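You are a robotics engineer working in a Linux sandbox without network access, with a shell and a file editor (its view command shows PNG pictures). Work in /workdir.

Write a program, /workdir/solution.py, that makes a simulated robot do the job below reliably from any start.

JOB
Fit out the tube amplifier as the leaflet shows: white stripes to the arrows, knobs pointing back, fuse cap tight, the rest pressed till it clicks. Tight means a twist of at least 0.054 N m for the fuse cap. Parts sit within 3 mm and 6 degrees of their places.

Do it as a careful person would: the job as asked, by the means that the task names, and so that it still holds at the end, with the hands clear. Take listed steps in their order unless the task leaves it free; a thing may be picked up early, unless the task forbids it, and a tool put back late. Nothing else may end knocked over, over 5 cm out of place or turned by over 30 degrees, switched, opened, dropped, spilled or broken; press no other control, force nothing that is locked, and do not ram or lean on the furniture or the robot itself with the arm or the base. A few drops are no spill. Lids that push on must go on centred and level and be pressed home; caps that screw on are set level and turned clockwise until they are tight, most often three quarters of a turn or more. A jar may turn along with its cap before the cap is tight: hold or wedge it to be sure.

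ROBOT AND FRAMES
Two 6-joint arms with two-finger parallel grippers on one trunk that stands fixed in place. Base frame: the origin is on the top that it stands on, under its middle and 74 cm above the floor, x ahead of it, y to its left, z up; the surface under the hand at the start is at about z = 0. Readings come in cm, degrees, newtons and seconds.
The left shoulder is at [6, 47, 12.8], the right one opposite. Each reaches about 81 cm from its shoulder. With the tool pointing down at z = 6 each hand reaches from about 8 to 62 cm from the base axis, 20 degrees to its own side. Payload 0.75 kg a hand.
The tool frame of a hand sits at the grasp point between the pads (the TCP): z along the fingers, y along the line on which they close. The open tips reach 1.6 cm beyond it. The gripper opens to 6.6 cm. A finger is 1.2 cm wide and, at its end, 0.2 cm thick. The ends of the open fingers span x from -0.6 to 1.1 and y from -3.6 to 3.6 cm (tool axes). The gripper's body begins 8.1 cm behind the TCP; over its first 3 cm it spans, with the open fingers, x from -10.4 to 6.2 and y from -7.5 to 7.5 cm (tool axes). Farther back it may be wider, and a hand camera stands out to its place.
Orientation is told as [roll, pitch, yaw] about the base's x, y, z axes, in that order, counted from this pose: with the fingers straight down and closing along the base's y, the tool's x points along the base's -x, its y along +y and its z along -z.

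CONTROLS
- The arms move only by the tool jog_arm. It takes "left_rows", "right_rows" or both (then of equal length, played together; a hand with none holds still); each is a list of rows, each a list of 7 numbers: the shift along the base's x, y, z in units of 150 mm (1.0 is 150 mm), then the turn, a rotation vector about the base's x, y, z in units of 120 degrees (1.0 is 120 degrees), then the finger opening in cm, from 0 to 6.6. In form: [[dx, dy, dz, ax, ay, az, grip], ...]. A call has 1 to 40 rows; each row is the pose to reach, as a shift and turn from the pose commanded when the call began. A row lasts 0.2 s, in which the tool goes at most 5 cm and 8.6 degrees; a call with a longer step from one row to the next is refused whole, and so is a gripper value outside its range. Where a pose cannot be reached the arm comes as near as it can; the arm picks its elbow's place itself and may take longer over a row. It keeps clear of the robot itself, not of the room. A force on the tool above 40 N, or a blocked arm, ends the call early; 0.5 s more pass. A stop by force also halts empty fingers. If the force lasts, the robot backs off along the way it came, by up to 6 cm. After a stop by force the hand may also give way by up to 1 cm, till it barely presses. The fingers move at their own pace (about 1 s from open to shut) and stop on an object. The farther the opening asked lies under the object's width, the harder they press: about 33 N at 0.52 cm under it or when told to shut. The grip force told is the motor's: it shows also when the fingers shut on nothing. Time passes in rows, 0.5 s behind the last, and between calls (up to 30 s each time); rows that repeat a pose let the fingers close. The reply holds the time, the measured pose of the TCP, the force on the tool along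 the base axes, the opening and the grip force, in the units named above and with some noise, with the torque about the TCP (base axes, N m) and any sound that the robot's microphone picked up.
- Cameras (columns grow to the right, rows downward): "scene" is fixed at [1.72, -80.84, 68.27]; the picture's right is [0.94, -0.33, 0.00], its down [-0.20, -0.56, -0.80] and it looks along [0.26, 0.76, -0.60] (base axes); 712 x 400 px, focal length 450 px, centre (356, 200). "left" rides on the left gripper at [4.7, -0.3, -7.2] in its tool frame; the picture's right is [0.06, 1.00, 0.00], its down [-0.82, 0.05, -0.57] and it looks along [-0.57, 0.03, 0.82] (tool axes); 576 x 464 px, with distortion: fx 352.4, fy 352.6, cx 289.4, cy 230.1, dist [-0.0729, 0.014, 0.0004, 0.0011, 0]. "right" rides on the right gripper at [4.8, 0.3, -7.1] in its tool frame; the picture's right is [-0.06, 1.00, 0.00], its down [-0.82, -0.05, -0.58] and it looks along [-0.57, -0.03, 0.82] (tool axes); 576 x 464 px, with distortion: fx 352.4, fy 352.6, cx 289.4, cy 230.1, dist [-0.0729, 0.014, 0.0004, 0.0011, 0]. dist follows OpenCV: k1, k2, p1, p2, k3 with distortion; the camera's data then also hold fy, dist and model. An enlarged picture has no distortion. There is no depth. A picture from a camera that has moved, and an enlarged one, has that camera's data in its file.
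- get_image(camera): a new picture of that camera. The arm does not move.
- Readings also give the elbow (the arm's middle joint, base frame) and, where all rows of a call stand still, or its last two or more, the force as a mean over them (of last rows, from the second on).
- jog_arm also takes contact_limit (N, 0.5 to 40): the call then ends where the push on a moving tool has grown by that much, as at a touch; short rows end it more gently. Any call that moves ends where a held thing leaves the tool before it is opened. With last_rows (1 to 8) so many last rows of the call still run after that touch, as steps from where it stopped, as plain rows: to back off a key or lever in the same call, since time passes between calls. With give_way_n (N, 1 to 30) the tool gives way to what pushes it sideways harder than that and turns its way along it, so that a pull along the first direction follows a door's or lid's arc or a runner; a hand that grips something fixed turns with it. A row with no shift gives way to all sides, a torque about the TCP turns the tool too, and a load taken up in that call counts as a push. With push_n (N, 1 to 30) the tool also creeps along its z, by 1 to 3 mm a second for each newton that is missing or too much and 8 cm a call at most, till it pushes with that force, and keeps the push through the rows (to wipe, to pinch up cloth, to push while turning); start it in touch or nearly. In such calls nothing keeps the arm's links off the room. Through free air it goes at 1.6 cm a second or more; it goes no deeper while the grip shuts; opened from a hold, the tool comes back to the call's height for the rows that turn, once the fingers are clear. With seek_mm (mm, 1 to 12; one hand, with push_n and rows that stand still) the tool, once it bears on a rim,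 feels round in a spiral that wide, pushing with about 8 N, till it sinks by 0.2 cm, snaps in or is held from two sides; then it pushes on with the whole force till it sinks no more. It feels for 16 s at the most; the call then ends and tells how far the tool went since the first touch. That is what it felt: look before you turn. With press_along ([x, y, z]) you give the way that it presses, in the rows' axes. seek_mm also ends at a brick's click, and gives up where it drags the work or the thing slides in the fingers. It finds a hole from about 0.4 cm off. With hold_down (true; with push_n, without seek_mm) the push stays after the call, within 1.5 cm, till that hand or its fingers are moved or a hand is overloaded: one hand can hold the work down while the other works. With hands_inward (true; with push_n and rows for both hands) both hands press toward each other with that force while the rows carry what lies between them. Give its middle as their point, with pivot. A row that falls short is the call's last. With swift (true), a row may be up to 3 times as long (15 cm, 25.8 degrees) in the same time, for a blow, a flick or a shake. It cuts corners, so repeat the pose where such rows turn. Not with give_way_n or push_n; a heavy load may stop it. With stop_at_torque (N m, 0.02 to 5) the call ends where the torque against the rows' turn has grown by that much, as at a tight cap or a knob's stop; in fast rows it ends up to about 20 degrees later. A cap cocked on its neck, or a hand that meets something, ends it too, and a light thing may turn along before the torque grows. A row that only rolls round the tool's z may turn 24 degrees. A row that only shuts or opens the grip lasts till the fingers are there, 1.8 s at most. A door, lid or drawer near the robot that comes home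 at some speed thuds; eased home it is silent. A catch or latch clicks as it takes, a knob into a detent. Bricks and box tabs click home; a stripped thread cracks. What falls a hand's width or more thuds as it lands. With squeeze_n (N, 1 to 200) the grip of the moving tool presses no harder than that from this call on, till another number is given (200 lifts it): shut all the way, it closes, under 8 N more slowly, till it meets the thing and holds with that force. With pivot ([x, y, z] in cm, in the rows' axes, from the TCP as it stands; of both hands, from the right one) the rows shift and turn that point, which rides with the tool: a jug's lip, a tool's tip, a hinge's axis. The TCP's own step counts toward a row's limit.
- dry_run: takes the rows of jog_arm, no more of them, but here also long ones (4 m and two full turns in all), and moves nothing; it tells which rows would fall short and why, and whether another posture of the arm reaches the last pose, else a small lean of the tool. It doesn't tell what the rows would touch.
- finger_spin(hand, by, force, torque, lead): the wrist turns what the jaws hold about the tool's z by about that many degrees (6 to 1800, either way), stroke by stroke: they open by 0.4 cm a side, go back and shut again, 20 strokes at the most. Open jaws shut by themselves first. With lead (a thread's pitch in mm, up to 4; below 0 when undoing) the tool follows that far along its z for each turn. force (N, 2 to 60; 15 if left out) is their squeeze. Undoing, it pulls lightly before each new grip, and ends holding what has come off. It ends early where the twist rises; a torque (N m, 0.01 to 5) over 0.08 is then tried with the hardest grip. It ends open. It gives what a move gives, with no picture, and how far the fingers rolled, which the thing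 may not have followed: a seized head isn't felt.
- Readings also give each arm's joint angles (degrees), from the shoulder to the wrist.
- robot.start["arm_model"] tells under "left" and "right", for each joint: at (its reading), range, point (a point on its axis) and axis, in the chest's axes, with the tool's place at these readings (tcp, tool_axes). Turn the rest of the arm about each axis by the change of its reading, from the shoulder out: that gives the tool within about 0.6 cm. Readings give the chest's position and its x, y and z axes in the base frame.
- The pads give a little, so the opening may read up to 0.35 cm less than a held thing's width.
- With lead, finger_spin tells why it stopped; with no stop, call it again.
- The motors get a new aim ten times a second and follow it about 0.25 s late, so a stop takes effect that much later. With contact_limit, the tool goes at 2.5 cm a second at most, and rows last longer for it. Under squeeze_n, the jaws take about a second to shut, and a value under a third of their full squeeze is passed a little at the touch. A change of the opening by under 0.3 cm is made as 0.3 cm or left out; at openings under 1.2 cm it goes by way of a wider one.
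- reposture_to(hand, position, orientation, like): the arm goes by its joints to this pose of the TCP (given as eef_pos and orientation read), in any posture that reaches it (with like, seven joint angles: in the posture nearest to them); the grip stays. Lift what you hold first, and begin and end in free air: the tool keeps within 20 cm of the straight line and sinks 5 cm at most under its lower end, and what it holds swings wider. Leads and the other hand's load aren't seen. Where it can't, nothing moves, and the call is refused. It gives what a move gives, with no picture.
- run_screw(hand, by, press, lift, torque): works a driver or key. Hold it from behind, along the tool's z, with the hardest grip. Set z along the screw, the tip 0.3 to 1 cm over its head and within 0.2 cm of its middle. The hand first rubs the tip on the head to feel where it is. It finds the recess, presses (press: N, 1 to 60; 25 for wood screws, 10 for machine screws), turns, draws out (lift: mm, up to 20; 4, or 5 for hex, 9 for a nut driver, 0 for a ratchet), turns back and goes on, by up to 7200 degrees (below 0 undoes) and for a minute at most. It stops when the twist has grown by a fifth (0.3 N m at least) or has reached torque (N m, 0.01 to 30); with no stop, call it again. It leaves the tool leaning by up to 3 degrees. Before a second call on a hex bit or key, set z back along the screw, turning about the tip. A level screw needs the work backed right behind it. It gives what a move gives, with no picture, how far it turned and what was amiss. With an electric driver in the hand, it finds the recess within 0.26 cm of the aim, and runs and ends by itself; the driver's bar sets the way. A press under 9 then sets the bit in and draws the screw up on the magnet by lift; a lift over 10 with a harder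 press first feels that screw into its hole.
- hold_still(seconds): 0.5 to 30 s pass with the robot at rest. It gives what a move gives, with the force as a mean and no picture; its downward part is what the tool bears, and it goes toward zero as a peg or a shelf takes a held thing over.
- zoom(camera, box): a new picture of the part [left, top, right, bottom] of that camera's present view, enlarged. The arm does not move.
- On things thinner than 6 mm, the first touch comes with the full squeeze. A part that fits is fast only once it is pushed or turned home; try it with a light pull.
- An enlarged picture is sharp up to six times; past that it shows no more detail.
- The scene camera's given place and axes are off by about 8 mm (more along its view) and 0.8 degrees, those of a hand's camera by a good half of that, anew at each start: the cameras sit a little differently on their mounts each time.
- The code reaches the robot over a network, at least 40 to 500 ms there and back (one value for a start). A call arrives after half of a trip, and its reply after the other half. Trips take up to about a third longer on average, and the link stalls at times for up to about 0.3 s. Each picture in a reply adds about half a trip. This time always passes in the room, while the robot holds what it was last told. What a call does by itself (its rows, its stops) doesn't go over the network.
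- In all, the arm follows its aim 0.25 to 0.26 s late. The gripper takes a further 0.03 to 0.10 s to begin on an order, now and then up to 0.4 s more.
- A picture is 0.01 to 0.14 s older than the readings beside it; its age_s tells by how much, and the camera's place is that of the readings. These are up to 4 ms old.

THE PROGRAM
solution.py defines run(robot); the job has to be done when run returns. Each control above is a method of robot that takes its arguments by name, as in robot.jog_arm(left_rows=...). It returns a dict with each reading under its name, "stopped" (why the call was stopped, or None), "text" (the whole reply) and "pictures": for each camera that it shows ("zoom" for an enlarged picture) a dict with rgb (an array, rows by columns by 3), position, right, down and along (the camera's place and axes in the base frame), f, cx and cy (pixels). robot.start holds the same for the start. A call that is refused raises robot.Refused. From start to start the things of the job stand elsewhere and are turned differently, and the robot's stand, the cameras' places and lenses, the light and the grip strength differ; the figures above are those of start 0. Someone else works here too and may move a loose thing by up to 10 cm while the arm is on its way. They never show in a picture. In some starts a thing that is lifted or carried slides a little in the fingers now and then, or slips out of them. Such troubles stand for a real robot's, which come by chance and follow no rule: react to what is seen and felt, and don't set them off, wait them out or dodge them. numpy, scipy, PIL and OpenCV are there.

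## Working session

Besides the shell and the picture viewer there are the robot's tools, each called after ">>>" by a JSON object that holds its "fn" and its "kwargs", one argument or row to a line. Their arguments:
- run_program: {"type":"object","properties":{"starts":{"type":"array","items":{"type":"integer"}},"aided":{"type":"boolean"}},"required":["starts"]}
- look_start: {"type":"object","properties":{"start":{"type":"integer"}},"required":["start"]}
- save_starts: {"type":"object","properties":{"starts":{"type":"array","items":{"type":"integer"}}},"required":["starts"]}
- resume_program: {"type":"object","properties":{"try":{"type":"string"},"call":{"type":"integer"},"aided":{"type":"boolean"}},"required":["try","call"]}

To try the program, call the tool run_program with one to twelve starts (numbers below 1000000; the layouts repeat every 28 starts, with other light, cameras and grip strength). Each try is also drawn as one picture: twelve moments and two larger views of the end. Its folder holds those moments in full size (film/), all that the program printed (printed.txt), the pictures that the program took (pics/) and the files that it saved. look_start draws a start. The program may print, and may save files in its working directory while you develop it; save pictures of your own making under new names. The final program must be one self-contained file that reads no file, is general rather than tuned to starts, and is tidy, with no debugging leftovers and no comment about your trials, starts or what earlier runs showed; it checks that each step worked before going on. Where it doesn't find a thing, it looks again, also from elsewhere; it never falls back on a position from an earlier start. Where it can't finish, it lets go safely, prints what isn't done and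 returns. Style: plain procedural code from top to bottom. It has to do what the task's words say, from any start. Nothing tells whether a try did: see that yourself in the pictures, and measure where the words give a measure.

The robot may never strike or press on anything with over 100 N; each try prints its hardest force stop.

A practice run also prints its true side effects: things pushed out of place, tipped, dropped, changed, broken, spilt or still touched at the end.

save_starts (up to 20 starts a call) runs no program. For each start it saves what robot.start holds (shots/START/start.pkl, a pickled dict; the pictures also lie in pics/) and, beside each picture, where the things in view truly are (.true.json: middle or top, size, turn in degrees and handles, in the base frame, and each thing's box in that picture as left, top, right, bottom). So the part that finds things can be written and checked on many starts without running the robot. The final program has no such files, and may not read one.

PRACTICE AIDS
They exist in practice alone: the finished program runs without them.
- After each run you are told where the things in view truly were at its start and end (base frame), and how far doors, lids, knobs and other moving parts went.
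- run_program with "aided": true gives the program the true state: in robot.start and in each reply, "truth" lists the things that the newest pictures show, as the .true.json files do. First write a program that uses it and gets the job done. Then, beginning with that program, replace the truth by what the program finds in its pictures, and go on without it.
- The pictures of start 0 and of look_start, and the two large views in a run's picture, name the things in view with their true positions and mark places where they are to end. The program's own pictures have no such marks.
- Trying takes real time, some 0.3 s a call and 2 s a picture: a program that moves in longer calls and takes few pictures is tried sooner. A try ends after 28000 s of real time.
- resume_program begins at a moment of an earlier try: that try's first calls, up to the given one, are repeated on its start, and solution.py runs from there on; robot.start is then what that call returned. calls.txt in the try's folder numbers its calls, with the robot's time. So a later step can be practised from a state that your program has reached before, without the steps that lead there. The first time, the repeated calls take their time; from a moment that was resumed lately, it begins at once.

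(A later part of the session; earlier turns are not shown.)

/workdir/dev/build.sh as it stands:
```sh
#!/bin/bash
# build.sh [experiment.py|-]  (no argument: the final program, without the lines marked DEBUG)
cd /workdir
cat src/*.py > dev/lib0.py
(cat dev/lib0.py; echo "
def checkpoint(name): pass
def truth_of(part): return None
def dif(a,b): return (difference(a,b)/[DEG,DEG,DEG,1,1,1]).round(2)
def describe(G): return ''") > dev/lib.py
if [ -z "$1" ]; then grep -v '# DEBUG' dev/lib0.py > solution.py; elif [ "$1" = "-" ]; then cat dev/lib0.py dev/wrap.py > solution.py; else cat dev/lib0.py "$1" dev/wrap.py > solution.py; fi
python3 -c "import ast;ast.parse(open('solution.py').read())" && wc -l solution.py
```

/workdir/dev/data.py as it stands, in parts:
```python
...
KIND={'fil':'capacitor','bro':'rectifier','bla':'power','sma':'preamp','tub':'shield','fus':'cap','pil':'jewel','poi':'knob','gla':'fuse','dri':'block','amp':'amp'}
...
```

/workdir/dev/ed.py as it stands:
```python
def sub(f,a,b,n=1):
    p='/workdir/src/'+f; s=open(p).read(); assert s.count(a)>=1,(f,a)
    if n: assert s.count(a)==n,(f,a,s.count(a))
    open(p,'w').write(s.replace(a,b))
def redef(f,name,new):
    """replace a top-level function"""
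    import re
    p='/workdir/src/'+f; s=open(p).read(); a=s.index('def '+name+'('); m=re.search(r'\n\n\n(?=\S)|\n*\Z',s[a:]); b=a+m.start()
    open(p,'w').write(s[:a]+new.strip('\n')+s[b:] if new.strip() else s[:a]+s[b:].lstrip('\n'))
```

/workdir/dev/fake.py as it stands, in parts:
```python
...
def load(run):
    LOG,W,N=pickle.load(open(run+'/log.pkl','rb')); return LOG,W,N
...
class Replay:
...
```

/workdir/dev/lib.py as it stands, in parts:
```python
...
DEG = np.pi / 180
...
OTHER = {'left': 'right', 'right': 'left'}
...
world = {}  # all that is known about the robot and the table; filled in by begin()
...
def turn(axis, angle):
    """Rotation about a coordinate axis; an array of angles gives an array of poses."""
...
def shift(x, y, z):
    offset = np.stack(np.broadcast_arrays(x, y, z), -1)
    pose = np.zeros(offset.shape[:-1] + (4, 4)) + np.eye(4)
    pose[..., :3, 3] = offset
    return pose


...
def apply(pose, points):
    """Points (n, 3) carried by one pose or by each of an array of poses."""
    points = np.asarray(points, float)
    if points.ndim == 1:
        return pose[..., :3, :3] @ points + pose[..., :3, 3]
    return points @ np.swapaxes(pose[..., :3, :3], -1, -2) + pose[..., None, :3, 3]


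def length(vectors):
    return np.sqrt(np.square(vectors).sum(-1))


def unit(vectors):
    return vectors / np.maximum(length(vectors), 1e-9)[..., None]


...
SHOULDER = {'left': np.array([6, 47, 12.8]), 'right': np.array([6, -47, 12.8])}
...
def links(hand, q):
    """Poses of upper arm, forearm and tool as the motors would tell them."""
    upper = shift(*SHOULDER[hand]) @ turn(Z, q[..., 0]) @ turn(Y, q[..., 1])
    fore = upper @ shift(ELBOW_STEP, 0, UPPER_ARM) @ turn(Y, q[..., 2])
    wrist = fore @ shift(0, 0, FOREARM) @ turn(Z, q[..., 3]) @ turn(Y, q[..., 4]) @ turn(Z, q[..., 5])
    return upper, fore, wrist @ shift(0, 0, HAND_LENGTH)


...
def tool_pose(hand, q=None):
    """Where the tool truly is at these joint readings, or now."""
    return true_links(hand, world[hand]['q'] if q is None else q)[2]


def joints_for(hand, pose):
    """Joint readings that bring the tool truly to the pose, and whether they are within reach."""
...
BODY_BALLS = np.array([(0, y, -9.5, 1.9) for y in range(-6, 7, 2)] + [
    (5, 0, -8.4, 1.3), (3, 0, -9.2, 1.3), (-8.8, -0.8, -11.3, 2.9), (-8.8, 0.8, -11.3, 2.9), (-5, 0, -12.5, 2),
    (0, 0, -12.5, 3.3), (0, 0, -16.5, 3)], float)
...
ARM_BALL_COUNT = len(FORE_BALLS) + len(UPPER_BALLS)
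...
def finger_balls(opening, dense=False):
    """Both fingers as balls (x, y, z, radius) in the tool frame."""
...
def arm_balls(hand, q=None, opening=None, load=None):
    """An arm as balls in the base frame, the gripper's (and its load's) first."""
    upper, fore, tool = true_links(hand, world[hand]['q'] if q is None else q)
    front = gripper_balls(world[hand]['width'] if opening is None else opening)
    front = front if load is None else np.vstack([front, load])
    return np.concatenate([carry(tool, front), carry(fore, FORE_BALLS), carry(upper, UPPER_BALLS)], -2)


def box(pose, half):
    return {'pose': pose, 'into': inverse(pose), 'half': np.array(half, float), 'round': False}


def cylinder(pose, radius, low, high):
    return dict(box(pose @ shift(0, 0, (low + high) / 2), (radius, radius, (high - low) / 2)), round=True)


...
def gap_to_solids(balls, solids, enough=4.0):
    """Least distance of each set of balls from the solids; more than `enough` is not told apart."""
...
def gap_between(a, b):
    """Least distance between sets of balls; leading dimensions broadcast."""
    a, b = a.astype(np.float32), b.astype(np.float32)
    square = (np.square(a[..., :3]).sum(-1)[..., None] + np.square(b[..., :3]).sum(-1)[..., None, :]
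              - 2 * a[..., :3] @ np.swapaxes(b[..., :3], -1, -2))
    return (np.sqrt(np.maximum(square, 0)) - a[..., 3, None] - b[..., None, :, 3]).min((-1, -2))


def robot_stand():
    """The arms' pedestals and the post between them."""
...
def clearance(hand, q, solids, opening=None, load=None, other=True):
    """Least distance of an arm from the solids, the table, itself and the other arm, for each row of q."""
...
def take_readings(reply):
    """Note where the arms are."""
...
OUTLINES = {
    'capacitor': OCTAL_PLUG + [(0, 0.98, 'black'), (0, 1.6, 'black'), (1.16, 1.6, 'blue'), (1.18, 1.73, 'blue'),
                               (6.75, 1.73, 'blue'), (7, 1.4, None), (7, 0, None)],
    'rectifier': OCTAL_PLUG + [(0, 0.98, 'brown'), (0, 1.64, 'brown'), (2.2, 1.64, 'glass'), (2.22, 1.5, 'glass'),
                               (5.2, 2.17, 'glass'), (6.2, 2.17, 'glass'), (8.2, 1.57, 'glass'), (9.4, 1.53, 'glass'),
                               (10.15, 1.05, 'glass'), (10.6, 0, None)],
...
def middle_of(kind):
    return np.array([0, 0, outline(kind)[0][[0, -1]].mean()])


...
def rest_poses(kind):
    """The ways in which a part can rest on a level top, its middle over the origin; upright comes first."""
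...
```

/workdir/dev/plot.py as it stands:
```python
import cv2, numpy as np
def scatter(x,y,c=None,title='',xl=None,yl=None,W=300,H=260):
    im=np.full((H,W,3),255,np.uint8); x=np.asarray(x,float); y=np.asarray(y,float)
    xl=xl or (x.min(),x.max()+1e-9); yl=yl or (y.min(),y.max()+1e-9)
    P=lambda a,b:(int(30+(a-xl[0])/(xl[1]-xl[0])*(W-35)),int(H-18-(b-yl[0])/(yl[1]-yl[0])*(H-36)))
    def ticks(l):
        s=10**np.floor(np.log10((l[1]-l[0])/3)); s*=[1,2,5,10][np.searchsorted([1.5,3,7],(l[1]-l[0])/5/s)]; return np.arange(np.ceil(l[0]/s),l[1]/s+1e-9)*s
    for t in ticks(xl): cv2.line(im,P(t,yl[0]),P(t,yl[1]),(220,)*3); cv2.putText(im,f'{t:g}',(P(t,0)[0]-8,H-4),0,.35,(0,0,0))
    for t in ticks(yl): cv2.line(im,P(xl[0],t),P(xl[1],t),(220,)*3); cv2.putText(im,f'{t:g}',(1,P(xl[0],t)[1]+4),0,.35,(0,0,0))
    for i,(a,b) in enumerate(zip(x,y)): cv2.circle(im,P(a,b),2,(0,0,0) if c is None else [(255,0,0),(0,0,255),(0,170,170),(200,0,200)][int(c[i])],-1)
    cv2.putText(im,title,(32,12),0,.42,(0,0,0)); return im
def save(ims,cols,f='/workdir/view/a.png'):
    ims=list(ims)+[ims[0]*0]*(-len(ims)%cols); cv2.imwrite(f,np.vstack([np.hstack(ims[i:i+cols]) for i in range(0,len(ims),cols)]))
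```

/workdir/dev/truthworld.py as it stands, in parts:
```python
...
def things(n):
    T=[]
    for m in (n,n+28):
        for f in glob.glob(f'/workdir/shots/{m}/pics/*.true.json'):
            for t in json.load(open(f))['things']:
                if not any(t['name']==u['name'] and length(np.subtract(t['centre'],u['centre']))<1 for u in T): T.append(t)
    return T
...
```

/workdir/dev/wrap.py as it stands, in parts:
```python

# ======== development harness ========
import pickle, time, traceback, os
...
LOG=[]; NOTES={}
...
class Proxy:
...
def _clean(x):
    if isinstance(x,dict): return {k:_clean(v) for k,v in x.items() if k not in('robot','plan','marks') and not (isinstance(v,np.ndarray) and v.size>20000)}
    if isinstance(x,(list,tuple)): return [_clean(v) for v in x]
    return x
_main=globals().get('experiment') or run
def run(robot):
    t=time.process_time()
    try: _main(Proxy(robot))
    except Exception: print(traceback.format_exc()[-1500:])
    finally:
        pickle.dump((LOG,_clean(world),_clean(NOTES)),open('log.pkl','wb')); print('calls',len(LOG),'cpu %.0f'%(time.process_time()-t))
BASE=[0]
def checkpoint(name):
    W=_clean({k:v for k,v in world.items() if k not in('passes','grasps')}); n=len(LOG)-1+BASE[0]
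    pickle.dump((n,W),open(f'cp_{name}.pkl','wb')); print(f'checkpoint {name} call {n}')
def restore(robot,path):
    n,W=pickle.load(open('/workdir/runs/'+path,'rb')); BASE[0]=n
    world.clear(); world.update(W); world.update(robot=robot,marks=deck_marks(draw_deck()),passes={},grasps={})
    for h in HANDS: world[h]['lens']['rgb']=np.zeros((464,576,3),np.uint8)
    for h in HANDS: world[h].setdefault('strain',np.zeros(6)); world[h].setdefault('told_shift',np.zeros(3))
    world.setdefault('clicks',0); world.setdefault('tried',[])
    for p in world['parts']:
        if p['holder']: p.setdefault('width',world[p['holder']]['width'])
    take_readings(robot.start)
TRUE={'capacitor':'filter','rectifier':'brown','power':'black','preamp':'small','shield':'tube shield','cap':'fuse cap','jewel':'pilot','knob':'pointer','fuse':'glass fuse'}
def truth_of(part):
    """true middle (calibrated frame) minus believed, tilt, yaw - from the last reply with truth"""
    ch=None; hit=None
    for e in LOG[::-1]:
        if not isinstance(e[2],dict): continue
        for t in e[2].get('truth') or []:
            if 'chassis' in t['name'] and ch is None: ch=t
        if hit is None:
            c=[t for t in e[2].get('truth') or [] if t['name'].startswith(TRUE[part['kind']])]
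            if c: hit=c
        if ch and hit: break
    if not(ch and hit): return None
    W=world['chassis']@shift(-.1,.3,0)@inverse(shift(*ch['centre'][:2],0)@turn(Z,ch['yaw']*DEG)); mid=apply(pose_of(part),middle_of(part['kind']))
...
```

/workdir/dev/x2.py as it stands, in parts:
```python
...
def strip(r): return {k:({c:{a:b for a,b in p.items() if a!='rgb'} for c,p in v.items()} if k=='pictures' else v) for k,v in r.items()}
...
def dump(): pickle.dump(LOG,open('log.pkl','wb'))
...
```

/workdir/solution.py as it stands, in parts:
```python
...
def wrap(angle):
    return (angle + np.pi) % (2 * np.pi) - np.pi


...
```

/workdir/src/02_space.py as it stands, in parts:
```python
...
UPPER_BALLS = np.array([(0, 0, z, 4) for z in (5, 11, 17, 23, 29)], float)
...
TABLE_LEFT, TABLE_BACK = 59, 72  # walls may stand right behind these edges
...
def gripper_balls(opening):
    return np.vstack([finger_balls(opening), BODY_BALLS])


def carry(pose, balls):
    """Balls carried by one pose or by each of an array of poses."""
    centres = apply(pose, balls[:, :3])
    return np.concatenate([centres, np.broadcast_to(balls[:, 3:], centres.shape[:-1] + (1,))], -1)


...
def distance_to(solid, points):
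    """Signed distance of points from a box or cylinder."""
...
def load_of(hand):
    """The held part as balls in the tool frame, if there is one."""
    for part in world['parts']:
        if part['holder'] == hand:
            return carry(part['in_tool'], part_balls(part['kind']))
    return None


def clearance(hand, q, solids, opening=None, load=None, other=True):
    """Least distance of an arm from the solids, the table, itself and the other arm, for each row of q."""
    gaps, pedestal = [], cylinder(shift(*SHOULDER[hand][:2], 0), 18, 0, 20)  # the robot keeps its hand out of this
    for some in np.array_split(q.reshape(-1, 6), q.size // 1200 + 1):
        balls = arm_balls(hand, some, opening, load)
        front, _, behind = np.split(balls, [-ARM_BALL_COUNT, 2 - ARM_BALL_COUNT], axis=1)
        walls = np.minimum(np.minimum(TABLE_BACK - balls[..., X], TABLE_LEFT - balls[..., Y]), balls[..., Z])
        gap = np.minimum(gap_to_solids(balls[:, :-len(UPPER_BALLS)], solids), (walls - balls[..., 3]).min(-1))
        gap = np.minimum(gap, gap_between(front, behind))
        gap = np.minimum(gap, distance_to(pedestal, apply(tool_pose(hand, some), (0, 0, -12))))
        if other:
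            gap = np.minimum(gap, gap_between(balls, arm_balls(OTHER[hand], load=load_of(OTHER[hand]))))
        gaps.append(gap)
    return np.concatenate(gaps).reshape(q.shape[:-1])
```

>>> {"fn": "run_program", "kwargs": {
  "starts": [34],
  "aided": true
}}

```text
start 34: the program ran to its end; ended at 84 s after 265 calls; force stops 0; side effects: none; picture: runs/039_start34/film.png
truly, at the start (base frame, cm): amplifier chassis middle [27.5, 2.0, 5.9], turned -90.0 degrees; filter capacitor middle [28.9, 33.1, 4.9], turned -90.0 degrees; brown-based rectifier tube middle [44.7, 37.1, 2.1], turned 16.0 degrees; black-based power tube middle [44.2, 13.7, 1.6], turned 82.0 degrees; black-based power tube middle [6.6, 22.8, 1.6], turned 135.0 degrees; small preamp tube middle [19.0, 39.5, 1.0], turned 167.0 degrees; small preamp tube middle [24.1, 40.8, 1.0], turned -146.0 degrees; tube shield middle [46.0, 5.5, 1.4], turned -172.0 degrees; tube shield middle [45.6, -12.4, 1.4], turned 99.0 degrees; pilot lamp jewel middle [22.9, -23.3, 0.9], turned -59.0 degrees; pointer knob middle [5.5, -9.6, 1.0], turned -32.0 degrees; pointer knob middle [29.4, -29.8, 1.0], turned 140.0 degrees; drilled tube block middle [29.0, 29.5, 1.0], turned -90.0 degrees; amplifier leaflet middle [61.5, -3.2, 13.3], turned -87.0 degrees
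truly, at the end (base frame, cm): amplifier chassis middle [27.5, 2.0, 5.9], turned -90.0 degrees; filter capacitor middle [28.9, 33.1, 4.9], turned -90.0 degrees; brown-based rectifier tube middle [44.7, 37.1, 2.1], turned 16.0 degrees; black-based power tube middle [44.2, 13.7, 1.6], turned 82.0 degrees; black-based power tube middle [6.6, 22.8, 1.6], turned 135.0 degrees; small preamp tube middle [19.0, 39.5, 1.0], turned 167.0 degrees; small preamp tube middle [24.1, 40.8, 1.0], turned -146.0 degrees; tube shield middle [46.0, 5.5, 1.4], turned -172.0 degrees; tube shield middle [45.6, -12.4, 1.4], turned 99.0 degrees; pilot lamp jewel middle [22.9, -23.3, 0.9], turned -59.0 degrees; pointer knob middle [5.5, -9.6, 1.0], turned -32.0 degrees; pointer knob middle [29.4, -29.8, 1.0], turned 140.0 degrees; drilled tube block middle [29.0, 29.5, 1.0], turned -90.0 degrees
every row is in reach {'truth', 'pictures', 'every row is in reach', 'stopped', 'text'}
right hand would fall short: row 16, 17, 18, 19, 20, 21, 22, 23 (row 16: the arm would meet the robot's body; short by 0.9 cm and 0.0 degrees; no clear posture reaches the last pose from here) {'truth', 'pictures', 'stopped', 'right hand would fall short', 'text'}
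left hand would fall short: row 7, 8, 9, 10, 17, 18, 19, 20, 21, 22, 23 (row 7: the arm would meet the robot's body; short by 2.1 cm and 5.0 degrees; no clear posture reaches the last pose from here) {'truth', 'pictures', 'left hand would fall short', 'stopped', 'text'}
calls 266 cpu 1
```

```bash
cd /workdir/dev; cat > t52.py <<'E'
from data import *
import re
from scipy.optimize import minimize
r=Replay('/workdir/runs/039_start34'); r.restore(); D=[]
for h,post,T,text in r.N['probes']:
    m=re.search(r'short: row ([\d, ]+)',text); bad=np.zeros(len(T),bool)
    if m: bad[np.array([int(x) for x in m.group(1).split(',') if x.strip()])-1]=True
    if bad[7]: continue
    why=re.search(r'\(row (\d+): (.*?);',text)
    q=joints_for(h,T)[0]; n=np.argmax(np.r_[bad[7:],True])+7
    for i in range(7,min(n+1,len(T))): D.append((h,post,T[i],q[i],bad[i],i>=n-1))
    if why and 'body' not in why.group(2): print(why.group(2))
pickle.dump(D,open('keepout.pkl','wb'))
for post in (0,1):
  print('post',post,sum(d[4] for d in D if d[1]==post))
  S=[d for d in D if d[1]==post and d[4]]
  rows=[]
  for h,_,T,q,b,_ in S:
    c=np.zeros(2) if post else SHOULDER[h][:2]
    pts=apply(T,np.outer([0,-6,-12,-20],(0,0,1))); rows.append(np.r_[np.c_[length(pts[:,:2]-c),pts[:,2]].ravel(),q[2]/DEG,q[4]/DEG])
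  rows=np.array(rows); rows=rows[np.argsort(rows[:,1])]; print(rows[::2 if not post else 2].round().astype(int))
E
OMP_NUM_THREADS=1 python3 t52.py
```

```text
post 0 125
[[ 18   1  16   5  15   9  16  15 160  56]
 [ 16   1  15   7  15  13  14  20 160  42]
 [ 12   1  15   3  19   6  26   9 141  82]
 [ 10   1  15   5  19   9  25  14 142  76]
 [ 16   1  15   6  16  10  18  17 156  58]
 [ 10   1  14   6  18  10  23  16 147  72]
 [ 22   1  18   4  15   6  14   8 163  69]
 [ 14   2  16   7  17  13  20  21 150  57]
 [ 14   2  17   6  20  10  25  16 143  72]
 [ 14   2  17   5  21   8  26  12 139  80]
 [ 18   2  16   5  16   9  18  13 156  65]
 [ 12   2  14   8  15  14  18  21 154  60]
 [ 18   2  15   2  14   1  16   1 153  84]
 [ 20   2  19   8  17  14  15  22 158  31]
 [ 16   2  15   7  15  13  16  19 159  55]
 [ 18   2  18   4  19   6  23   9 146  79]
 [ 14   3  16   8  18  13  21  19 149  65]
 [ 16   3  16   9  16  15  16  23 155  48]
 [ 22   3  19   5  17   7  17  10 159  71]
 [ 14   3  13   2  15   2  21   1 146  88]
 [ 14   3  15   9  16  14  18  22 153  58]
 [ 16   3  16   9  16  15  16  23 155  48]
 [ 14   3  16   7  19  12  23  18 145  73]
 [ 12   3  14   8  16  14  19  21 151  65]
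 [ 14   3  18   7  21  11  27  17 138  80]
 [ 18   3  17   9  16  14  16  21 156  50]
 [ 16   3  16   9  16  15  16  23 155  50]
 [ 14   3  14   9  15  15  16  23 155  56]
 [ 14   3  16   7  18  11  23  16 146  76]
 [ 14   4  14   9  13  15  12  23 160  50]
 [ 12   4  15   9  18  14  22  21 147  71]
 [ 16   4  16   9  16  15  16  23 156  52]
 [ 16   4  17   6  20   8  26  11 141  84]
 [ 10   4  12   9  15  15  18  22 153  68]
 [ 16   4  18   9  20  14  23  20 144  69]
 [ 14   4  15   6  18   8  24  10 144  85]
 [ 20   4  17   8  16  12  15  18 161  56]
 [ 14   4  19   8  23  11  29  16 133  87]
 [ 26   4  21   4  17   4  13   3 159  96]
 [ 16   4  16  10  17  15  18  23 152  60]
 [ 12   4  13  10  14  15  15  23 156  65]
 [ 14   4  16   8  19  12  24  18 144  78]
 [ 16   5  15  10  15  16  15  24 156  53]
 [ 14   5  17  10  20  15  24  21 141  76]
 [ 20   5  19   8  20  11  23  14 146  76]
 [ 12   5  15  10  19  14  24  21 143  78]
 [ 14   5  17   9  21  14  26  19 138  82]
 [ 14   5  16  11  19  16  22  23 144  72]
 [ 16   5  16  11  16  17  16  25 153  57]
 [ 14   7  18  11  22  15  28  21 134  90]
 [ 16   7  16  13  16  19  16  27 150  62]
 [ 16   9  14  13  13  18  14  24 157  73]
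 [ 10  10  13  14  17  19  21  26 143  90]
 [ 10  11   9  16   8  21  10  28 157  89]
 [  8  11   8  17   8  23   8  31 153  85]
 [ 14  12  11  17   8  21   6  27 161  86]
 [ 10  13   8  18   8  23  10  30 153  98]
 [ 16  14  13  15  13  16  17  17 158  99]
 [  6  15   6  21   6  27   6  35 147  96]
 [  6  16  10  19  15  21  22  24 143 115]
 [ 16  16  13  17  12  17  15  17 161 105]
 [ 10  18   8  21   9  25  14  29 150 115]
 [ 18  19  15  20  14  21  16  22 157 106]]
post 1 30
[[  6   1  10   5  15   9  21  13 117  48]
 [ 14   2  10   5   7   8   8  12  86 106]
 [  8   2   9   8  10  14  11  22 109  52]
 [  8   3  11   7  15  12  20  18 113  57]
 [  8   3   9   9  11  14  13  21 117  26]
 [  4   4   7   8  11  13  15  20 115  31]
 [  8   4   7  10   7  16   7  23  91  76]
 [ 18   4  13   8   9  12   3  17  93 104]
 [ 16   6  12   9   8  12   8  16  62 112]
 [  4  10   8  14  13  17  19  22 113  48]
 [  4  11   5  17   7  23   9  30  84  77]
 [  2  16   1  22   1  27   1  35  75  82]
 [  4  16   3  22   2  28   3  36  61  99]
 [  2  25   1  31   1  37   2  45  46 113]
 [  4  29   4  32   9  34  16  37  85  88]]
```

```bash
cd /workdir/dev; cat > t53.py <<'E'
from data import *
from scipy.optimize import differential_evolution
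r=Replay('/workdir/runs/039_start34'); r.restore(); D=pickle.load(open('keepout.pkl','rb'))
for post in (0,1):
  S=[d for d in D if d[1]==post and d[5]]; bad=np.array([d[4] for d in S]); T=np.array([d[2] for d in S])
  C=np.array([np.zeros(3) if post else np.r_[SHOULDER[d[0]][:2],0] for d in S]); 
  B=np.array([arm_balls(d[0],d[3],3.3) for d in S]); nf=len(finger_balls(3.3))
  own=gap_between(B[:,:-ARM_BALL_COUNT],B[:,2-ARM_BALL_COUNT:])
  old=np.array([clearance(d[0],d[3][None],robot_stand(),3.3,other=False)[0] for d in S])
  print('post',post,len(S),'old model: bad with gap>0.12:',(old[bad]>0.12).sum(),'of',bad.sum(),' ok with gap<0.12',(old[~bad]<.12).sum(),'of',(~bad).sum()); print(np.sort(old[bad])[-12:])
  B[...,:3]-=C[:,None]
  def gap(p,sl):
    if post: return gap_to_solids(B[:,sl],robot_stand()[:4],20)-p[0]
    return gap_to_solids(B[:,sl],[cylinder(shift(p[2],0,0),p[0],0,p[1])],20)
  for name,sl in(('fingers+body',slice(0,nf+len(BODY_BALLS))),('body',slice(nf,nf+len(BODY_BALLS))),('+fore',slice(0,nf+len(BODY_BALLS)+3))):
    def loss(p):
      g=np.minimum(gap(p,sl),own-p[3]); return np.maximum(g[bad],0).sum()*3+np.maximum(-g[~bad],0).sum()
    o=differential_evolution(loss,[(-2,18),(0,25),(-5,5),(-3,5)],seed=1,maxiter=30,popsize=10,polish=False); g=np.minimum(gap(o.x,sl),own-o.x[3])
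    print(name,o.x,round(o.fun,1),'bad missed',np.sort(g[bad])[-6:],'ok refused',np.sort(g[~bad])[:6])
E
OMP_NUM_THREADS=1 python3 t53.py
```

```text
post 0 290 old model: bad with gap>0.12: 21 of 125  ok with gap<0.12 110 of 165
[1.19 1.21 1.26 1.31 1.53 1.6  1.97 2.03 2.11 2.14 2.31 2.48]
fingers+body [11.54  9.6   0.65  0.57] 31.0 bad missed [0.34 0.43 0.58 1.   1.14 1.21] ok refused [-2.52 -2.   -1.06 -1.   -1.   -1.  ]
body [10.92 14.43 -0.78  2.03] 108.3 bad missed [0.85 0.88 0.91 1.   1.   1.  ] ok refused [-3.99 -2.52 -2.23 -2.   -1.89 -1.66]
+fore [11.59  9.81 -0.17  0.62] 32.1 bad missed [0.53 0.95 1.   1.   1.09 1.16] ok refused [-2.58 -1.11 -1.   -1.   -1.   -1.  ]
post 1 67 old model: bad with gap>0.12: 1 of 30  ok with gap<0.12 30 of 37
[-2.09 -2.05 -1.71 -1.63 -1.56 -1.34 -1.31 -1.26 -1.14 -0.66 -0.45  0.17]
fingers+body [-1.    7.63 -0.64  0.78] 12.0 bad missed [-0. -0. -0.  1.  1.  1.] ok refused [-2. -1. -0. -0. -0. -0.]
body [-0.   10.21 -3.36  3.09] 40.6 bad missed [0.   0.52 0.64 0.83 0.86 0.96] ok refused [-3.   -2.25 -2.24 -2.12 -2.09 -1.75]
+fore [-1.    9.12 -1.63 -2.7 ] 14.0 bad missed [-0. -0. -0.  1.  1.  1.] ok refused [-2. -2. -1. -0. -0. -0.]
```

```bash
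cd /workdir/dev; cat > t53.py <<'E'
from data import *
from scipy.optimize import differential_evolution
import plot
r=Replay('/workdir/runs/039_start34'); r.restore(); D=pickle.load(open('keepout.pkl','rb'))
S=[d for d in D if d[1]==0 and d[5]]; bad=np.array([d[4] for d in S]); T=np.array([d[2] for d in S])
C=np.array([np.r_[SHOULDER[d[0]][:2],0] for d in S]); sg=np.array([[1,1 if d[0]=='left' else -1,1] for d in S])
B=np.array([arm_balls(d[0],d[3],3.3) for d in S]); nf=len(finger_balls(3.3))
own=gap_between(B[:,:-ARM_BALL_COUNT],B[:,2-ARM_BALL_COUNT:])
B[...,:3]=(B[...,:3]-C[:,None])*sg[:,None]; F=B[:,:-ARM_BALL_COUNT]
def cone(p): 
    z=np.linspace(0,1,8); return gap_to_solids(F,[cylinder(np.eye(4),p[0]+(p[1]-p[0])*s,0,p[2]*s+.01) for s in z],20)
M={'ball':(lambda p:gap_between(F,np.array([[p[0],p[1],p[2],p[3]]])[None]),[(-4,4),(-4,4),(-10,15),(5,20)]),
   'box':(lambda p:gap_to_solids(F,[box(turn(Z,p[3]),(p[0],p[1],p[2]))],20)-p[4],[(5,14),(5,14),(3,20),(-.8,.8),(0,6)]),
   'cone':(cone,[(8,16),(4,14),(4,22)]),
   'rcyl':(lambda p:gap_to_solids(F,[cylinder(np.eye(4),p[0],-5,p[1])],20)-p[2],[(3,14),(0,15),(0,8)])}
for name,(f,b) in M.items():
    def loss(p):
      g=np.minimum(f(p),own-p[-1]); return np.maximum(g[bad],0).sum()*3+np.maximum(-g[~bad],0).sum()
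    o=differential_evolution(loss,b+[(-2,3)],seed=1,maxiter=40,popsize=10,polish=False); g=np.minimum(f(o.x),own-o.x[-1])
    print(name,o.x,round(o.fun,1),'bad missed',np.sort(g[bad])[-6:],'ok refused',np.sort(g[~bad])[:6])
E
OMP_NUM_THREADS=1 python3 t53.py; cat t41.py truthworld.py | head -70
```

```text
ball [ 0.22  0.    3.34 12.55  0.46] 77.1 bad missed [0.42 0.45 0.59 0.59 0.62 1.23] ok refused [-5.84 -2.95 -2.93 -2.76 -2.42 -2.37]
box [5.86 5.85 8.06 0.36 4.06 0.48] 73.1 bad missed [0.94 0.94 0.94 0.94 0.94 0.94] ok refused [-5.06 -3.06 -3.06 -2.44 -2.06 -2.06]
cone [15.61  4.1  18.17 -1.97] 22.0 bad missed [0. 0. 0. 0. 1. 1.] ok refused [-2. -2. -1. -1. -1. -1.]
rcyl [11.39  9.85  0.    0.59] 37.0 bad missed [0.55 0.98 1.   1.   1.12 1.19] ok refused [-5.   -2.55 -1.08 -1.   -1.   -1.  ]
from truthworld import *
for n in range(28):
    setup(n); out=[]; any_={h:0 for h in HANDS}
    for job in JOBS:
        k=job[0]; L=[p for p in world['parts'] if p['kind']==k and not p['fitted']]
        if not L: continue
        c=[best_pick(k,p['pose'],surroundings([p]),any_) for p in L]; i=int(np.argmin([x[0] for x in c])); p=L[i]; c=c[i]
        if c[0]>2.5: out.append(f"{k}:{c[0]:.1f}@{apply(p['pose'],middle_of(k)).round()} w{c[3]:.1f} gap{clearance(c[1],joints_for(c[1],p['pose']@c[2])[0],surroundings([p]),c[3]+c[4],other=False):.2f}")
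        p.update(fitted=True,pose=seat_of(job))
    if out: print(n,' '.join(out),flush=True)
from data import *
import json,glob
def things(n):
    T=[]
    for m in (n,n+28):
        for f in glob.glob(f'/workdir/shots/{m}/pics/*.true.json'):
            for t in json.load(open(f))['things']:
                if not any(t['name']==u['name'] and length(np.subtract(t['centre'],u['centre']))<1 for u in T): T.append(t)
    return T
def setup(n):
    begin(Ideal(n)); T=things(n)
    for h in HANDS: world[h]['q']=REST.copy()
    for t in T:
        x,y,z=t['centre']; P=shift(x,y,0)@turn(Z,t['yaw']*DEG)
        if 'chassis' in t['name']: world['chassis']=P@shift(.1,-.3,0)
        elif 'leaf' in t['name']: world['leaflet']=P@turn(Z,np.pi/2)@shift(-9.9,0,0)
        elif 'block' in t['name']: world['block']=P@turn(Z,np.pi/2)
        else:
            k=KIND[t['name'][:3]]
            if k=='fuse': continue
            if t['tilt']<20: pose=shift(x,y,z)@shift(*-middle_of(k))
            else: pose=shift(x,y,z)@turn(Z,t['yaw']*DEG)@turn(Y,t['tilt']*DEG)@shift(*-middle_of(k))@turn(Z,RANDOM.uniform(0,6.3)*(k in MARKS))
            world['parts'].append(new_part(k,pose))
    if 'block' not in world: world['block']=shift(100,100,0)
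    ends=world['block']@shift([-7.6,7.6],0,.4); world['parts'].append(new_part('fuse',ends[length(ends[:,:3,3]).argmin()]))
    world['fixtures']=chassis_solids(world['chassis'])+[leaflet_solid(world['leaflet'],22),block_solid(world['block'])]
```

```bash
cd /workdir/dev; sed -i 's/\],20)/],20.)/g' t53.py; python3 - <<'E'
s=open('t53.py').read()
s=s.replace("M={'ball'","def cone2(p):\n    a=p[1]; return ((length(F[...,:2])-p[0])*np.cos(a)+F[...,2]*np.sin(a)-F[...,3]).min(1)\nM={'cone2':(cone2,[(10,20),(0,1.2)]),'ball'")
open('t53.py','w').write(s)
E
OMP_NUM_THREADS=1 python3 t53.py
```

```text
cone2 [15.4   0.55 -1.99] 142.6 bad missed [0.56 0.63 0.77 0.79 1.47 1.87] ok refused [-9.63 -7.04 -5.56 -4.7  -4.52 -4.36]
ball [ 0.22  0.    3.34 12.55  0.46] 77.1 bad missed [0.42 0.45 0.59 0.59 0.62 1.23] ok refused [-5.84 -2.95 -2.93 -2.76 -2.42 -2.37]
box [5.06 5.11 6.82 0.32 5.88 0.51] 77.8 bad missed [0.55 0.59 0.76 0.89 1.06 1.09] ok refused [-6.72 -3.43 -2.77 -2.7  -2.47 -2.39]
cone [15.2   8.65 12.93  0.52] 73.8 bad missed [0.49 0.53 0.61 0.65 1.21 1.6 ] ok refused [-2.61 -2.48 -2.35 -2.14 -2.11 -2.11]
rcyl [10.68  8.11  1.5   0.62] 73.7 bad missed [0.54 0.78 0.95 1.09 1.16 1.27] ok refused [-6.31 -2.66 -2.57 -1.92 -1.78 -1.78]
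```

```bash
cd /workdir/dev; python3 - <<'E'
from ed import *
sub('02_space.py',"    gaps, pedestal = [], cylinder(shift(*SHOULDER[hand][:2], 0), 18, 0, 20)  # the robot keeps its hand out of this\n","    gaps, pedestal = [], np.array([[*SHOULDER[hand][:2], 3.3, 13.1]])  # the robot keeps its hand out of this ball\n")
sub('02_space.py','''        gap = np.minimum(gap, gap_between(front, behind))
        gap = np.minimum(gap, distance_to(pedestal, apply(tool_pose(hand, some), (0, 0, -12))))
''','''        gap = np.minimum(gap, np.minimum(gap_between(front, behind) - 0.6, gap_between(front, pedestal)))
''')
E
cd ..; dev/build.sh -; cd dev; sed -i "s/not p\['fitted'\]/not p['job']/; s/p.update(fitted=True,/p.update(job=job,/" t41.py; time OMP_NUM_THREADS=1 python3 t41.py
```

```text
2320 solution.py
1 rectifier:16.8@[37. -6.  2.] w4.3 gap0.67
2 preamp:16.6@[22. 18.  1.] w5.6 gap0.46
4 shield:16.4@[  9. -33.   1.] w6.0 gap0.92
6 preamp:16.9@[19. 40.  1.] w2.1 gap0.19
10 preamp:5.2@[50.  6.  1.] w2.1 gap0.14 cap:9.0@[ 18. -40.   1.] w2.3 gap0.20
14 preamp:17.3@[22. 11.  1.] w5.6 gap0.05
16 preamp:16.5@[14.  5.  1.] w5.6 gap0.61
18 preamp:16.6@[39. 16.  1.] w5.6 gap0.42
24 preamp:16.6@[26. 21.  1.] w5.6 gap0.38
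25 capacitor:3.4@[22. 55.  2.] w3.5 gap0.15 preamp:1000.0@[19. 39.  1.] w2.1 gap-1.30
27 shield:18.6@[ 11. -34.   1.] w2.8 gap-0.02
real	0m20.137s
user	0m19.932s
sys	0m0.157s
```

```bash
cd /workdir/dev; cat > t54.py <<'E'
from data import *
import re,plot
r=Replay('/workdir/runs/039_start34'); r.restore(); E=[]
for h,post,T,text in r.N['probes']:
    m=re.search(r'\(row (\d+): the arm would meet.*?short by ([\d.]+) cm and ([\d.]+)',text)
    if post or not m or int(m.group(1))<9: continue
    i,d,a=int(m.group(1))-1,float(m.group(2)),float(m.group(3))
    P=shift(*unit(T[i-1][:3,3]-T[i][:3,3])*min(d,2))@T[i]; E.append((h,P,d,a))
print(len(E),np.percentile([e[2] for e in E],[0,10,50,90,100]),np.percentile([e[3] for e in E],[50,90,100]))
pickle.dump(E,open('keepedge.pkl','wb'))
ims=[]
for op in (3.3,6.6):
  B=np.array([arm_balls(h,joints_for(h,P)[0],op) for h,P,_,_ in E]); nf=len(finger_balls(op))
  own=gap_between(B[:,:-ARM_BALL_COUNT],B[:,2-ARM_BALL_COUNT:])
  B[...,:2]-=np.array([SHOULDER[e[0]][:2] for e in E])[:,None]
  for name,sl in(('fingers',slice(0,nf)),('body',slice(nf,nf+len(BODY_BALLS)+2))):
    b=B[:,sl].reshape(-1,4); ims.append(plot.scatter(length(b[:,:2])-b[:,3],b[:,2],None,f'{name} {op}',xl=(0,20),yl=(0,25)))
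  print(np.sort(own)[:20])
b=B[:,:nf+len(BODY_BALLS)].reshape(-1,4); b=b[(b[:,2]<8)&(b[:,2]>0)]; 
ims.append(plot.scatter(b[:,0]-b[:,3]*unit(b[:,:2])[:,0],b[:,1]-b[:,3]*unit(b[:,:2])[:,1],None,'xy',xl=(-20,20),yl=(-20,20)))
plot.save(ims,3)
E
rm -f ../view/a.png; OMP_NUM_THREADS=1 python3 t54.py; cat plot.py | head -30
```

```text
125 [0.4 0.6 1.4 2.1 2.3] [0. 0. 0.]
[0.56 0.67 0.77 1.   1.03 1.09 1.17 1.31 1.33 1.53 1.62 1.63 1.75 1.81 1.83 1.84 1.86 1.88 1.96 1.98]
[0.56 0.67 0.77 1.   1.03 1.09 1.17 1.31 1.33 1.53 1.62 1.63 1.75 1.81 1.83 1.84 1.86 1.88 1.96 1.98]
import cv2, numpy as np
def scatter(x,y,c=None,title='',xl=None,yl=None,W=300,H=260):
    im=np.full((H,W,3),255,np.uint8); x=np.asarray(x,float); y=np.asarray(y,float)
    xl=xl or (x.min(),x.max()+1e-9); yl=yl or (y.min(),y.max()+1e-9)
    P=lambda a,b:(int(30+(a-xl[0])/(xl[1]-xl[0])*(W-35)),int(H-18-(b-yl[0])/(yl[1]-yl[0])*(H-36)))
    def ticks(l):
        s=10**np.floor(np.log10((l[1]-l[0])/3)); s*=[1,2,5,10][np.searchsorted([1.5,3,7],(l[1]-l[0])/5/s)]; return np.arange(np.ceil(l[0]/s),l[1]/s+1e-9)*s
    for t in ticks(xl): cv2.line(im,P(t,yl[0]),P(t,yl[1]),(220,)*3); cv2.putText(im,f'{t:g}',(P(t,0)[0]-8,H-4),0,.35,(0,0,0))
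    for t in ticks(yl): cv2.line(im,P(xl[0],t),P(xl[1],t),(220,)*3); cv2.putText(im,f'{t:g}',(1,P(xl[0],t)[1]+4),0,.35,(0,0,0))
    for i,(a,b) in enumerate(zip(x,y)): cv2.circle(im,P(a,b),2,(0,0,0) if c is None else [(255,0,0),(0,0,255),(0,170,170),(200,0,200)][int(c[i])],-1)
    cv2.putText(im,title,(32,12),0,.42,(0,0,0)); return im
def save(ims,cols,f='/workdir/view/a.png'):
    ims=list(ims)+[ims[0]*0]*(-len(ims)%cols); cv2.imwrite(f,np.vstack([np.hstack(ims[i:i+cols]) for i in range(0,len(ims),cols)]))
```

View /workdir/view/a.png

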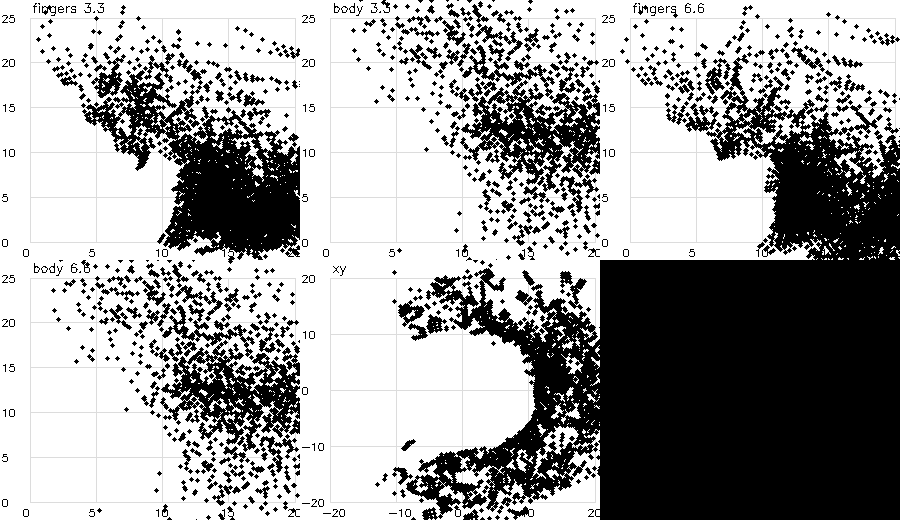

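```bash
cd /workdir/dev; cat > t55.py <<'E'
from data import *
r=Replay('/workdir/runs/039_start34'); r.restore(); E=pickle.load(open('keepedge.pkl','rb'))
def gaps(h,q,op,H=9.5):
    B=arm_balls(h,q,op); nf=len(finger_balls(op)); c=[cylinder(shift(*SHOULDER[h][:2],0),11,-5,H)]; up=[cylinder(shift(*SHOULDER[h][:2],0),6.5,0,17)]
    return gap_to_solids(B[None,:nf],c)[0],gap_to_solids(B[None,nf:-5],c)[0],gap_between(B[:-ARM_BALL_COUNT],B[2-ARM_BALL_COUNT:]),gap_to_solids(B[None,:-ARM_BALL_COUNT],up)[0]
for op in (3.3,6.6):
    G=np.array([gaps(h,joints_for(h,P)[0],op) for h,P,_,_ in E]); w=G[:,:3].argmin(1)
    for k in range(3): print(op,k,(w==k).sum(),np.percentile(G[w==k,k],[0,10,50,90,97,100]))
    print('all',np.sort(G.min(1))[-10:])
r=Replay('/workdir/runs/038_start34'); r.restore(); world['parts']=[]
for j in (617,665,676,812,878):
    take_readings(r.LOG[j][2]); print(j,world['left']['width'],np.array(gaps('left',world['left']['q'],world['left']['width'])),np.array(gaps('left',world['left']['q'],6.6)))
E
OMP_NUM_THREADS=1 python3 t55.py
```

```text
3.3 0 61 [-1.4  -0.37  1.25  2.2   2.39  2.46]
3.3 1 50 [-5.72 -0.9   0.31  1.67  2.    2.2 ]
3.3 2 14 [0.56 0.7  1.32 1.95 2.12 2.21]
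all [2.17 2.2  2.2  2.2  2.21 2.28 2.36 2.39 2.39 2.46]
6.6 0 84 [-1.2  -0.19  0.34  0.99  1.15  1.31]
6.6 1 31 [-5.72 -1.27 -0.3   0.85  1.04  1.24]
6.6 2 10 [0.56 0.66 1.17 1.89 1.95 1.98]
all [1.   1.01 1.01 1.04 1.05 1.07 1.23 1.24 1.27 1.31]
617 6.6 [-0.31  4.    2.1   4.  ] [-0.31  4.    2.1   4.  ]
665 6.6 [-0.08  4.    2.14  4.  ] [-0.08  4.    2.14  4.  ]
676 3.29 [0.73 0.95 2.84 4.  ] [-0.69  0.95  2.84  3.81]
812 3.29 [0.67 0.87 2.85 4.  ] [-0.76  0.87  2.85  3.74]
878 3.29 [0.64 0.94 2.83 4.  ] [-0.78  0.94  2.83  3.72]
```

```bash
cd /workdir/dev; python3 - <<'E'
from ed import *
redef('02_space.py','clearance','''
def clearance(hand, q, solids, opening=None, load=None, other=True):
    """Least distance of an arm from the solids, the table, itself and the other arm, for each row of q."""
    opening = world[hand]['width'] if opening is None else opening
    gaps, barred = [], cylinder(shift(*SHOULDER[hand][:2], 0), 11.9, -5, 10.3)  # the robot keeps its hand out of this
    for some in np.array_split(q.reshape(-1, 6), q.size // 1200 + 1):
        balls = arm_balls(hand, some, opening, load)
        front, _, behind = np.split(balls, [-ARM_BALL_COUNT, 2 - ARM_BALL_COUNT], axis=1)
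        walls = np.minimum(np.minimum(TABLE_BACK - balls[..., X], TABLE_LEFT - balls[..., Y]), balls[..., Z]) - balls[..., 3]
        found = [walls.min(-1), gap_to_solids(balls[:, :-len(UPPER_BALLS)], solids), gap_between(front, behind) - 1,
                 gap_to_solids(carry(links(hand, some)[2], gripper_balls(opening)), [barred])]
        if other:
            found.append(gap_between(balls, arm_balls(OTHER[hand], load=load_of(OTHER[hand]))))
        gaps.append(np.min(found, 0))
    return np.concatenate(gaps).reshape(q.shape[:-1])
''')
E
cd ..; dev/build.sh -; cd dev; time OMP_NUM_THREADS=1 python3 t41.py; python3 - <<'E'
from data import *
r=Replay('/workdir/runs/038_start34'); r.restore(); world['parts']=[]
for j in (617,665,676,812,878):
    take_readings(r.LOG[j][2]); print(j,clearance('left',world['left']['q'][None],[]))
E
```

```text
2321 solution.py
1 rectifier:16.8@[37. -6.  2.] w4.3 gap0.67
2 preamp:16.6@[22. 18.  1.] w5.6 gap0.46
4 shield:16.4@[  9. -33.   1.] w6.0 gap0.89
10 preamp:5.2@[50.  6.  1.] w2.1 gap0.14
14 preamp:17.3@[22. 11.  1.] w5.6 gap0.05
15 preamp:16.5@[41.  8.  1.] w5.6 gap0.51
16 preamp:16.5@[14.  5.  1.] w5.6 gap0.61
18 preamp:16.6@[39. 16.  1.] w5.6 gap0.42
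24 preamp:16.6@[26. 21.  1.] w5.6 gap0.38
25 capacitor:3.4@[22. 55.  2.] w3.5 gap0.15 preamp:17.4@[19. 39.  1.] w5.6 gap0.03
27 shield:2.6@[ 11. -34.   1.] w2.8 gap0.19
617 [-0.89]
665 [-0.71]
676 [0.06]
812 [-0.01]
878 [-0.03]
real	0m21.878s
user	0m21.697s
sys	0m0.172s
```

```bash
cd /workdir; ls runs/038_start28 | grep -v cp_; grep -n "find_resting\|rest_poses" src/*.py | cut -c1-140; cd dev; python3 - <<'E'
from data import *
for k in OUTLINES: print(k,[(int(round(np.arccos(p[2,2])/DEG)),round(apply(p,middle_of(k))[2],2)) for p in rest_poses(k)])
from truthworld import things
import collections
C=collections.Counter()
for n in range(28):
    for t in things(n):
        if t['name'][:3] in KIND: C[KIND[t['name'][:3]],int(round(t.get('tilt',0)/5)*5),round(t['centre'][2],1)]+=1
print(sorted(C.items()))
E
```

```text
calls.txt
film
film.png
log.pkl
pics
printed.txt
solution.py
src/06_parts.py:75:def rest_poses(kind):
src/07_finding.py:162:def find_resting(kind, views, spots):
src/07_finding.py:169:    for rest, tops in [(rest, tops) for rest in rest_poses(kind)] + [(np.eye(4), tops[on_block])]:
src/10_looking.py:36:            pose, fit = find_resting(kind, views, TABLE_SPOTS)
src/10_looking.py:115:        pose, fit = find_resting(kind, views, TABLE_SPOTS[near])
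src/12_handling.py:94:    rests = rest_poses(kind)
capacitor [(0, np.float64(4.15)), (90, np.float64(1.73)), (180, np.float64(4.15))]
rectifier [(0, np.float64(5.95)), (85, np.float64(2.11))]
power [(0, np.float64(4.8)), (91, np.float64(1.61))]
preamp [(0, np.float64(2.8)), (90, np.float64(1.04)), (180, np.float64(2.8))]
shield [(0, np.float64(3.0)), (90, np.float64(1.4)), (180, np.float64(3.0))]
fuse [(0, np.float64(1.6)), (90, np.float64(0.31)), (180, np.float64(1.6))]
cap [(0, np.float64(1.35)), (90, np.float64(1.13)), (174, np.float64(1.34))]
jewel [(0, np.float64(0.92)), (90, np.float64(0.95)), (122, np.float64(0.9)), (139, np.float64(0.92)), (180, np.float64(0.92))]
knob [(0, np.float64(1.0)), (106, np.float64(1.31)), (128, np.float64(1.41)), (180, np.float64(1.0))]
[(('amp', 0, 5.9), 28), (('amp', 0, 13.3), 28), (('block', 0, 1.0), 28), (('cap', 0, 1.4), 26), (('capacitor', 0, 4.9), 1), (('capacitor', 90, 1.7), 1), (('capacitor', 90, 1.8), 26), (('fuse', 0, 2.0), 6), (('jewel', 0, 0.9), 27), (('knob', 0, 1.0), 56), (('power', 0, 4.8), 1), (('power', 0, 5.5), 1), (('power', 90, 1.6), 53), (('power', 95, 1.9), 1), (('preamp', 0, 4.1), 1), (('preamp', 90, 1.0), 53), (('preamp', 90, 1.1), 2), (('rectifier', 85, 2.1), 28), (('shield', 90, 1.4), 56)]
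```

```bash
cd /workdir; python3 - <<'E'
s=open('dev/wrap.py').read()
s=s.replace('''_main=globals().get('experiment') or run
def run(robot):
    t=time.process_time()
    try: _main(Proxy(robot))
    except Exception: print(traceback.format_exc()[-1500:])
    finally:
        pickle.dump((LOG,_clean(world),_clean(NOTES)),open('log.pkl','wb')); print('calls',len(LOG),'cpu %.0f'%(time.process_time()-t))
''','''_main=globals().get('experiment') or run
import builtins, resource, copy
_out=[]; EPISODES=[]; _open=[]
def print(*a,**k):
    if not _out: _out.append(open('debug.txt','w',buffering=1))
    builtins.print(*a,**k,file=_out[0])
def _hook(name):
    f=globals()[name]
    def g(*a,**k):
        e=dict(name=name,call=len(LOG)-1,pictures=[],state=_clean(({k:v for k,v in world.items() if k not in('passes','grasps','marks')},a)),error=None)
        e['index']=[i for i,p in enumerate(world['parts']) if any(p is x for x in a)]; EPISODES.append(e); _open.append(e)
        if name=='survey': e['state']=(e['state'][0],None); e['pictures']=[_bare(p) for p in a[0]]
        try: return f(*a,**k)
        except Setback as x: e['error']=str(x); raise
        finally: _open.pop(); e['after']=_clean(world['parts']); e['end']=len(LOG)-1
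    globals()[name]=g
def _bare(p): return copy.deepcopy({k:v for k,v in p.items() if k not in('rgb','robot')})
for _n in('measure_resting','measure_held','measure_standing','close_on','survey'): _hook(_n)
_take=take_picture
def take_picture(*a):
    p=_take(*a); p['call']=len(LOG)-1
    if _open: _open[-1]['pictures'].append(_bare(p))
    return p
def run(robot):
    t=time.process_time()
    try: _main(Proxy(robot))
    except Exception: print(traceback.format_exc()[-1500:]); builtins.print(traceback.format_exc()[-500:])
    finally:
        pickle.dump((LOG,_clean(world),_clean(NOTES)),open('log.pkl','wb')); pickle.dump(EPISODES,open('episodes.pkl','wb'))
        print('calls',len(LOG),'cpu %.0f'%(time.process_time()-t)); L=open('debug.txt').read().split('\\n')
        builtins.print(' | '.join(l[:70] for l in L if l[:1].isalpha() and not l.startswith(('checkpoint','left [','right [','calib')))[-500:],'rss',resource.getrusage(0).ru_maxrss//1000)
''')
open('dev/wrap.py','w').write(s)
E
cat > dev/reepisode.py <<'E'
import sys,os,shutil
run='/workdir/runs/'+sys.argv[1]
from fake import Replay
src=open(run+'/solution.py').read(); src=src[:src.index('# ======== development harness')]+open('/workdir/dev/wrap.py').read()
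os.makedirs('/tmp/re_'+sys.argv[1],exist_ok=True); os.chdir('/tmp/re_'+sys.argv[1]); G={}
exec(compile(src,'sol','exec'),G)
try: G['run'](Replay(run))
except SystemExit as e: print(e)
shutil.copy('episodes.pkl',run)
E
cd dev; for s in 28 39; do OMP_NUM_THREADS=1 python3 reepisode.py 038_start$s & done; wait; for s in 31 34; do OMP_NUM_THREADS=1 python3 reepisode.py 038_start$s & done; wait
```

```text
preamp: the preamp is not where it was | jewel: the left hand is held up on its way | jewel: the jewel does not find its way in | All parts are fitted. | calls 1669 cpu 101 rss 311
power: there is no free way for the left arm | preamp: the preamp does not click | preamp: the preamp is not to be seen in its seat | preamp: the preamp stops 0.2 cm over its seat | preamp: no loose preamp is to be seen | preamp: no loose preamp is to be seen | preamp: the preamp is no longer where it was seen | preamp: no loose preamp is to be seen | preamp: no loose preamp is to be seen | Not done: preamp, shield, shield, fuse, cap, jewel, knob, knob | calls 1071 cpu 113 rss 299
All parts are fitted. | calls 1164 cpu 68 rss 298
power: the power slipped out of the fingers | preamp: the right hand is held up on its way | preamp: the left arm fell short of its aim | preamp: the left hand is held up on its way | preamp: the left hand is held up on its way | preamp: the left hand is held up on its way | preamp: the left hand is held up on its way | Not done: preamp, shield, shield, fuse, cap, jewel, knob, knob | calls 888 cpu 110 rss 298
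```

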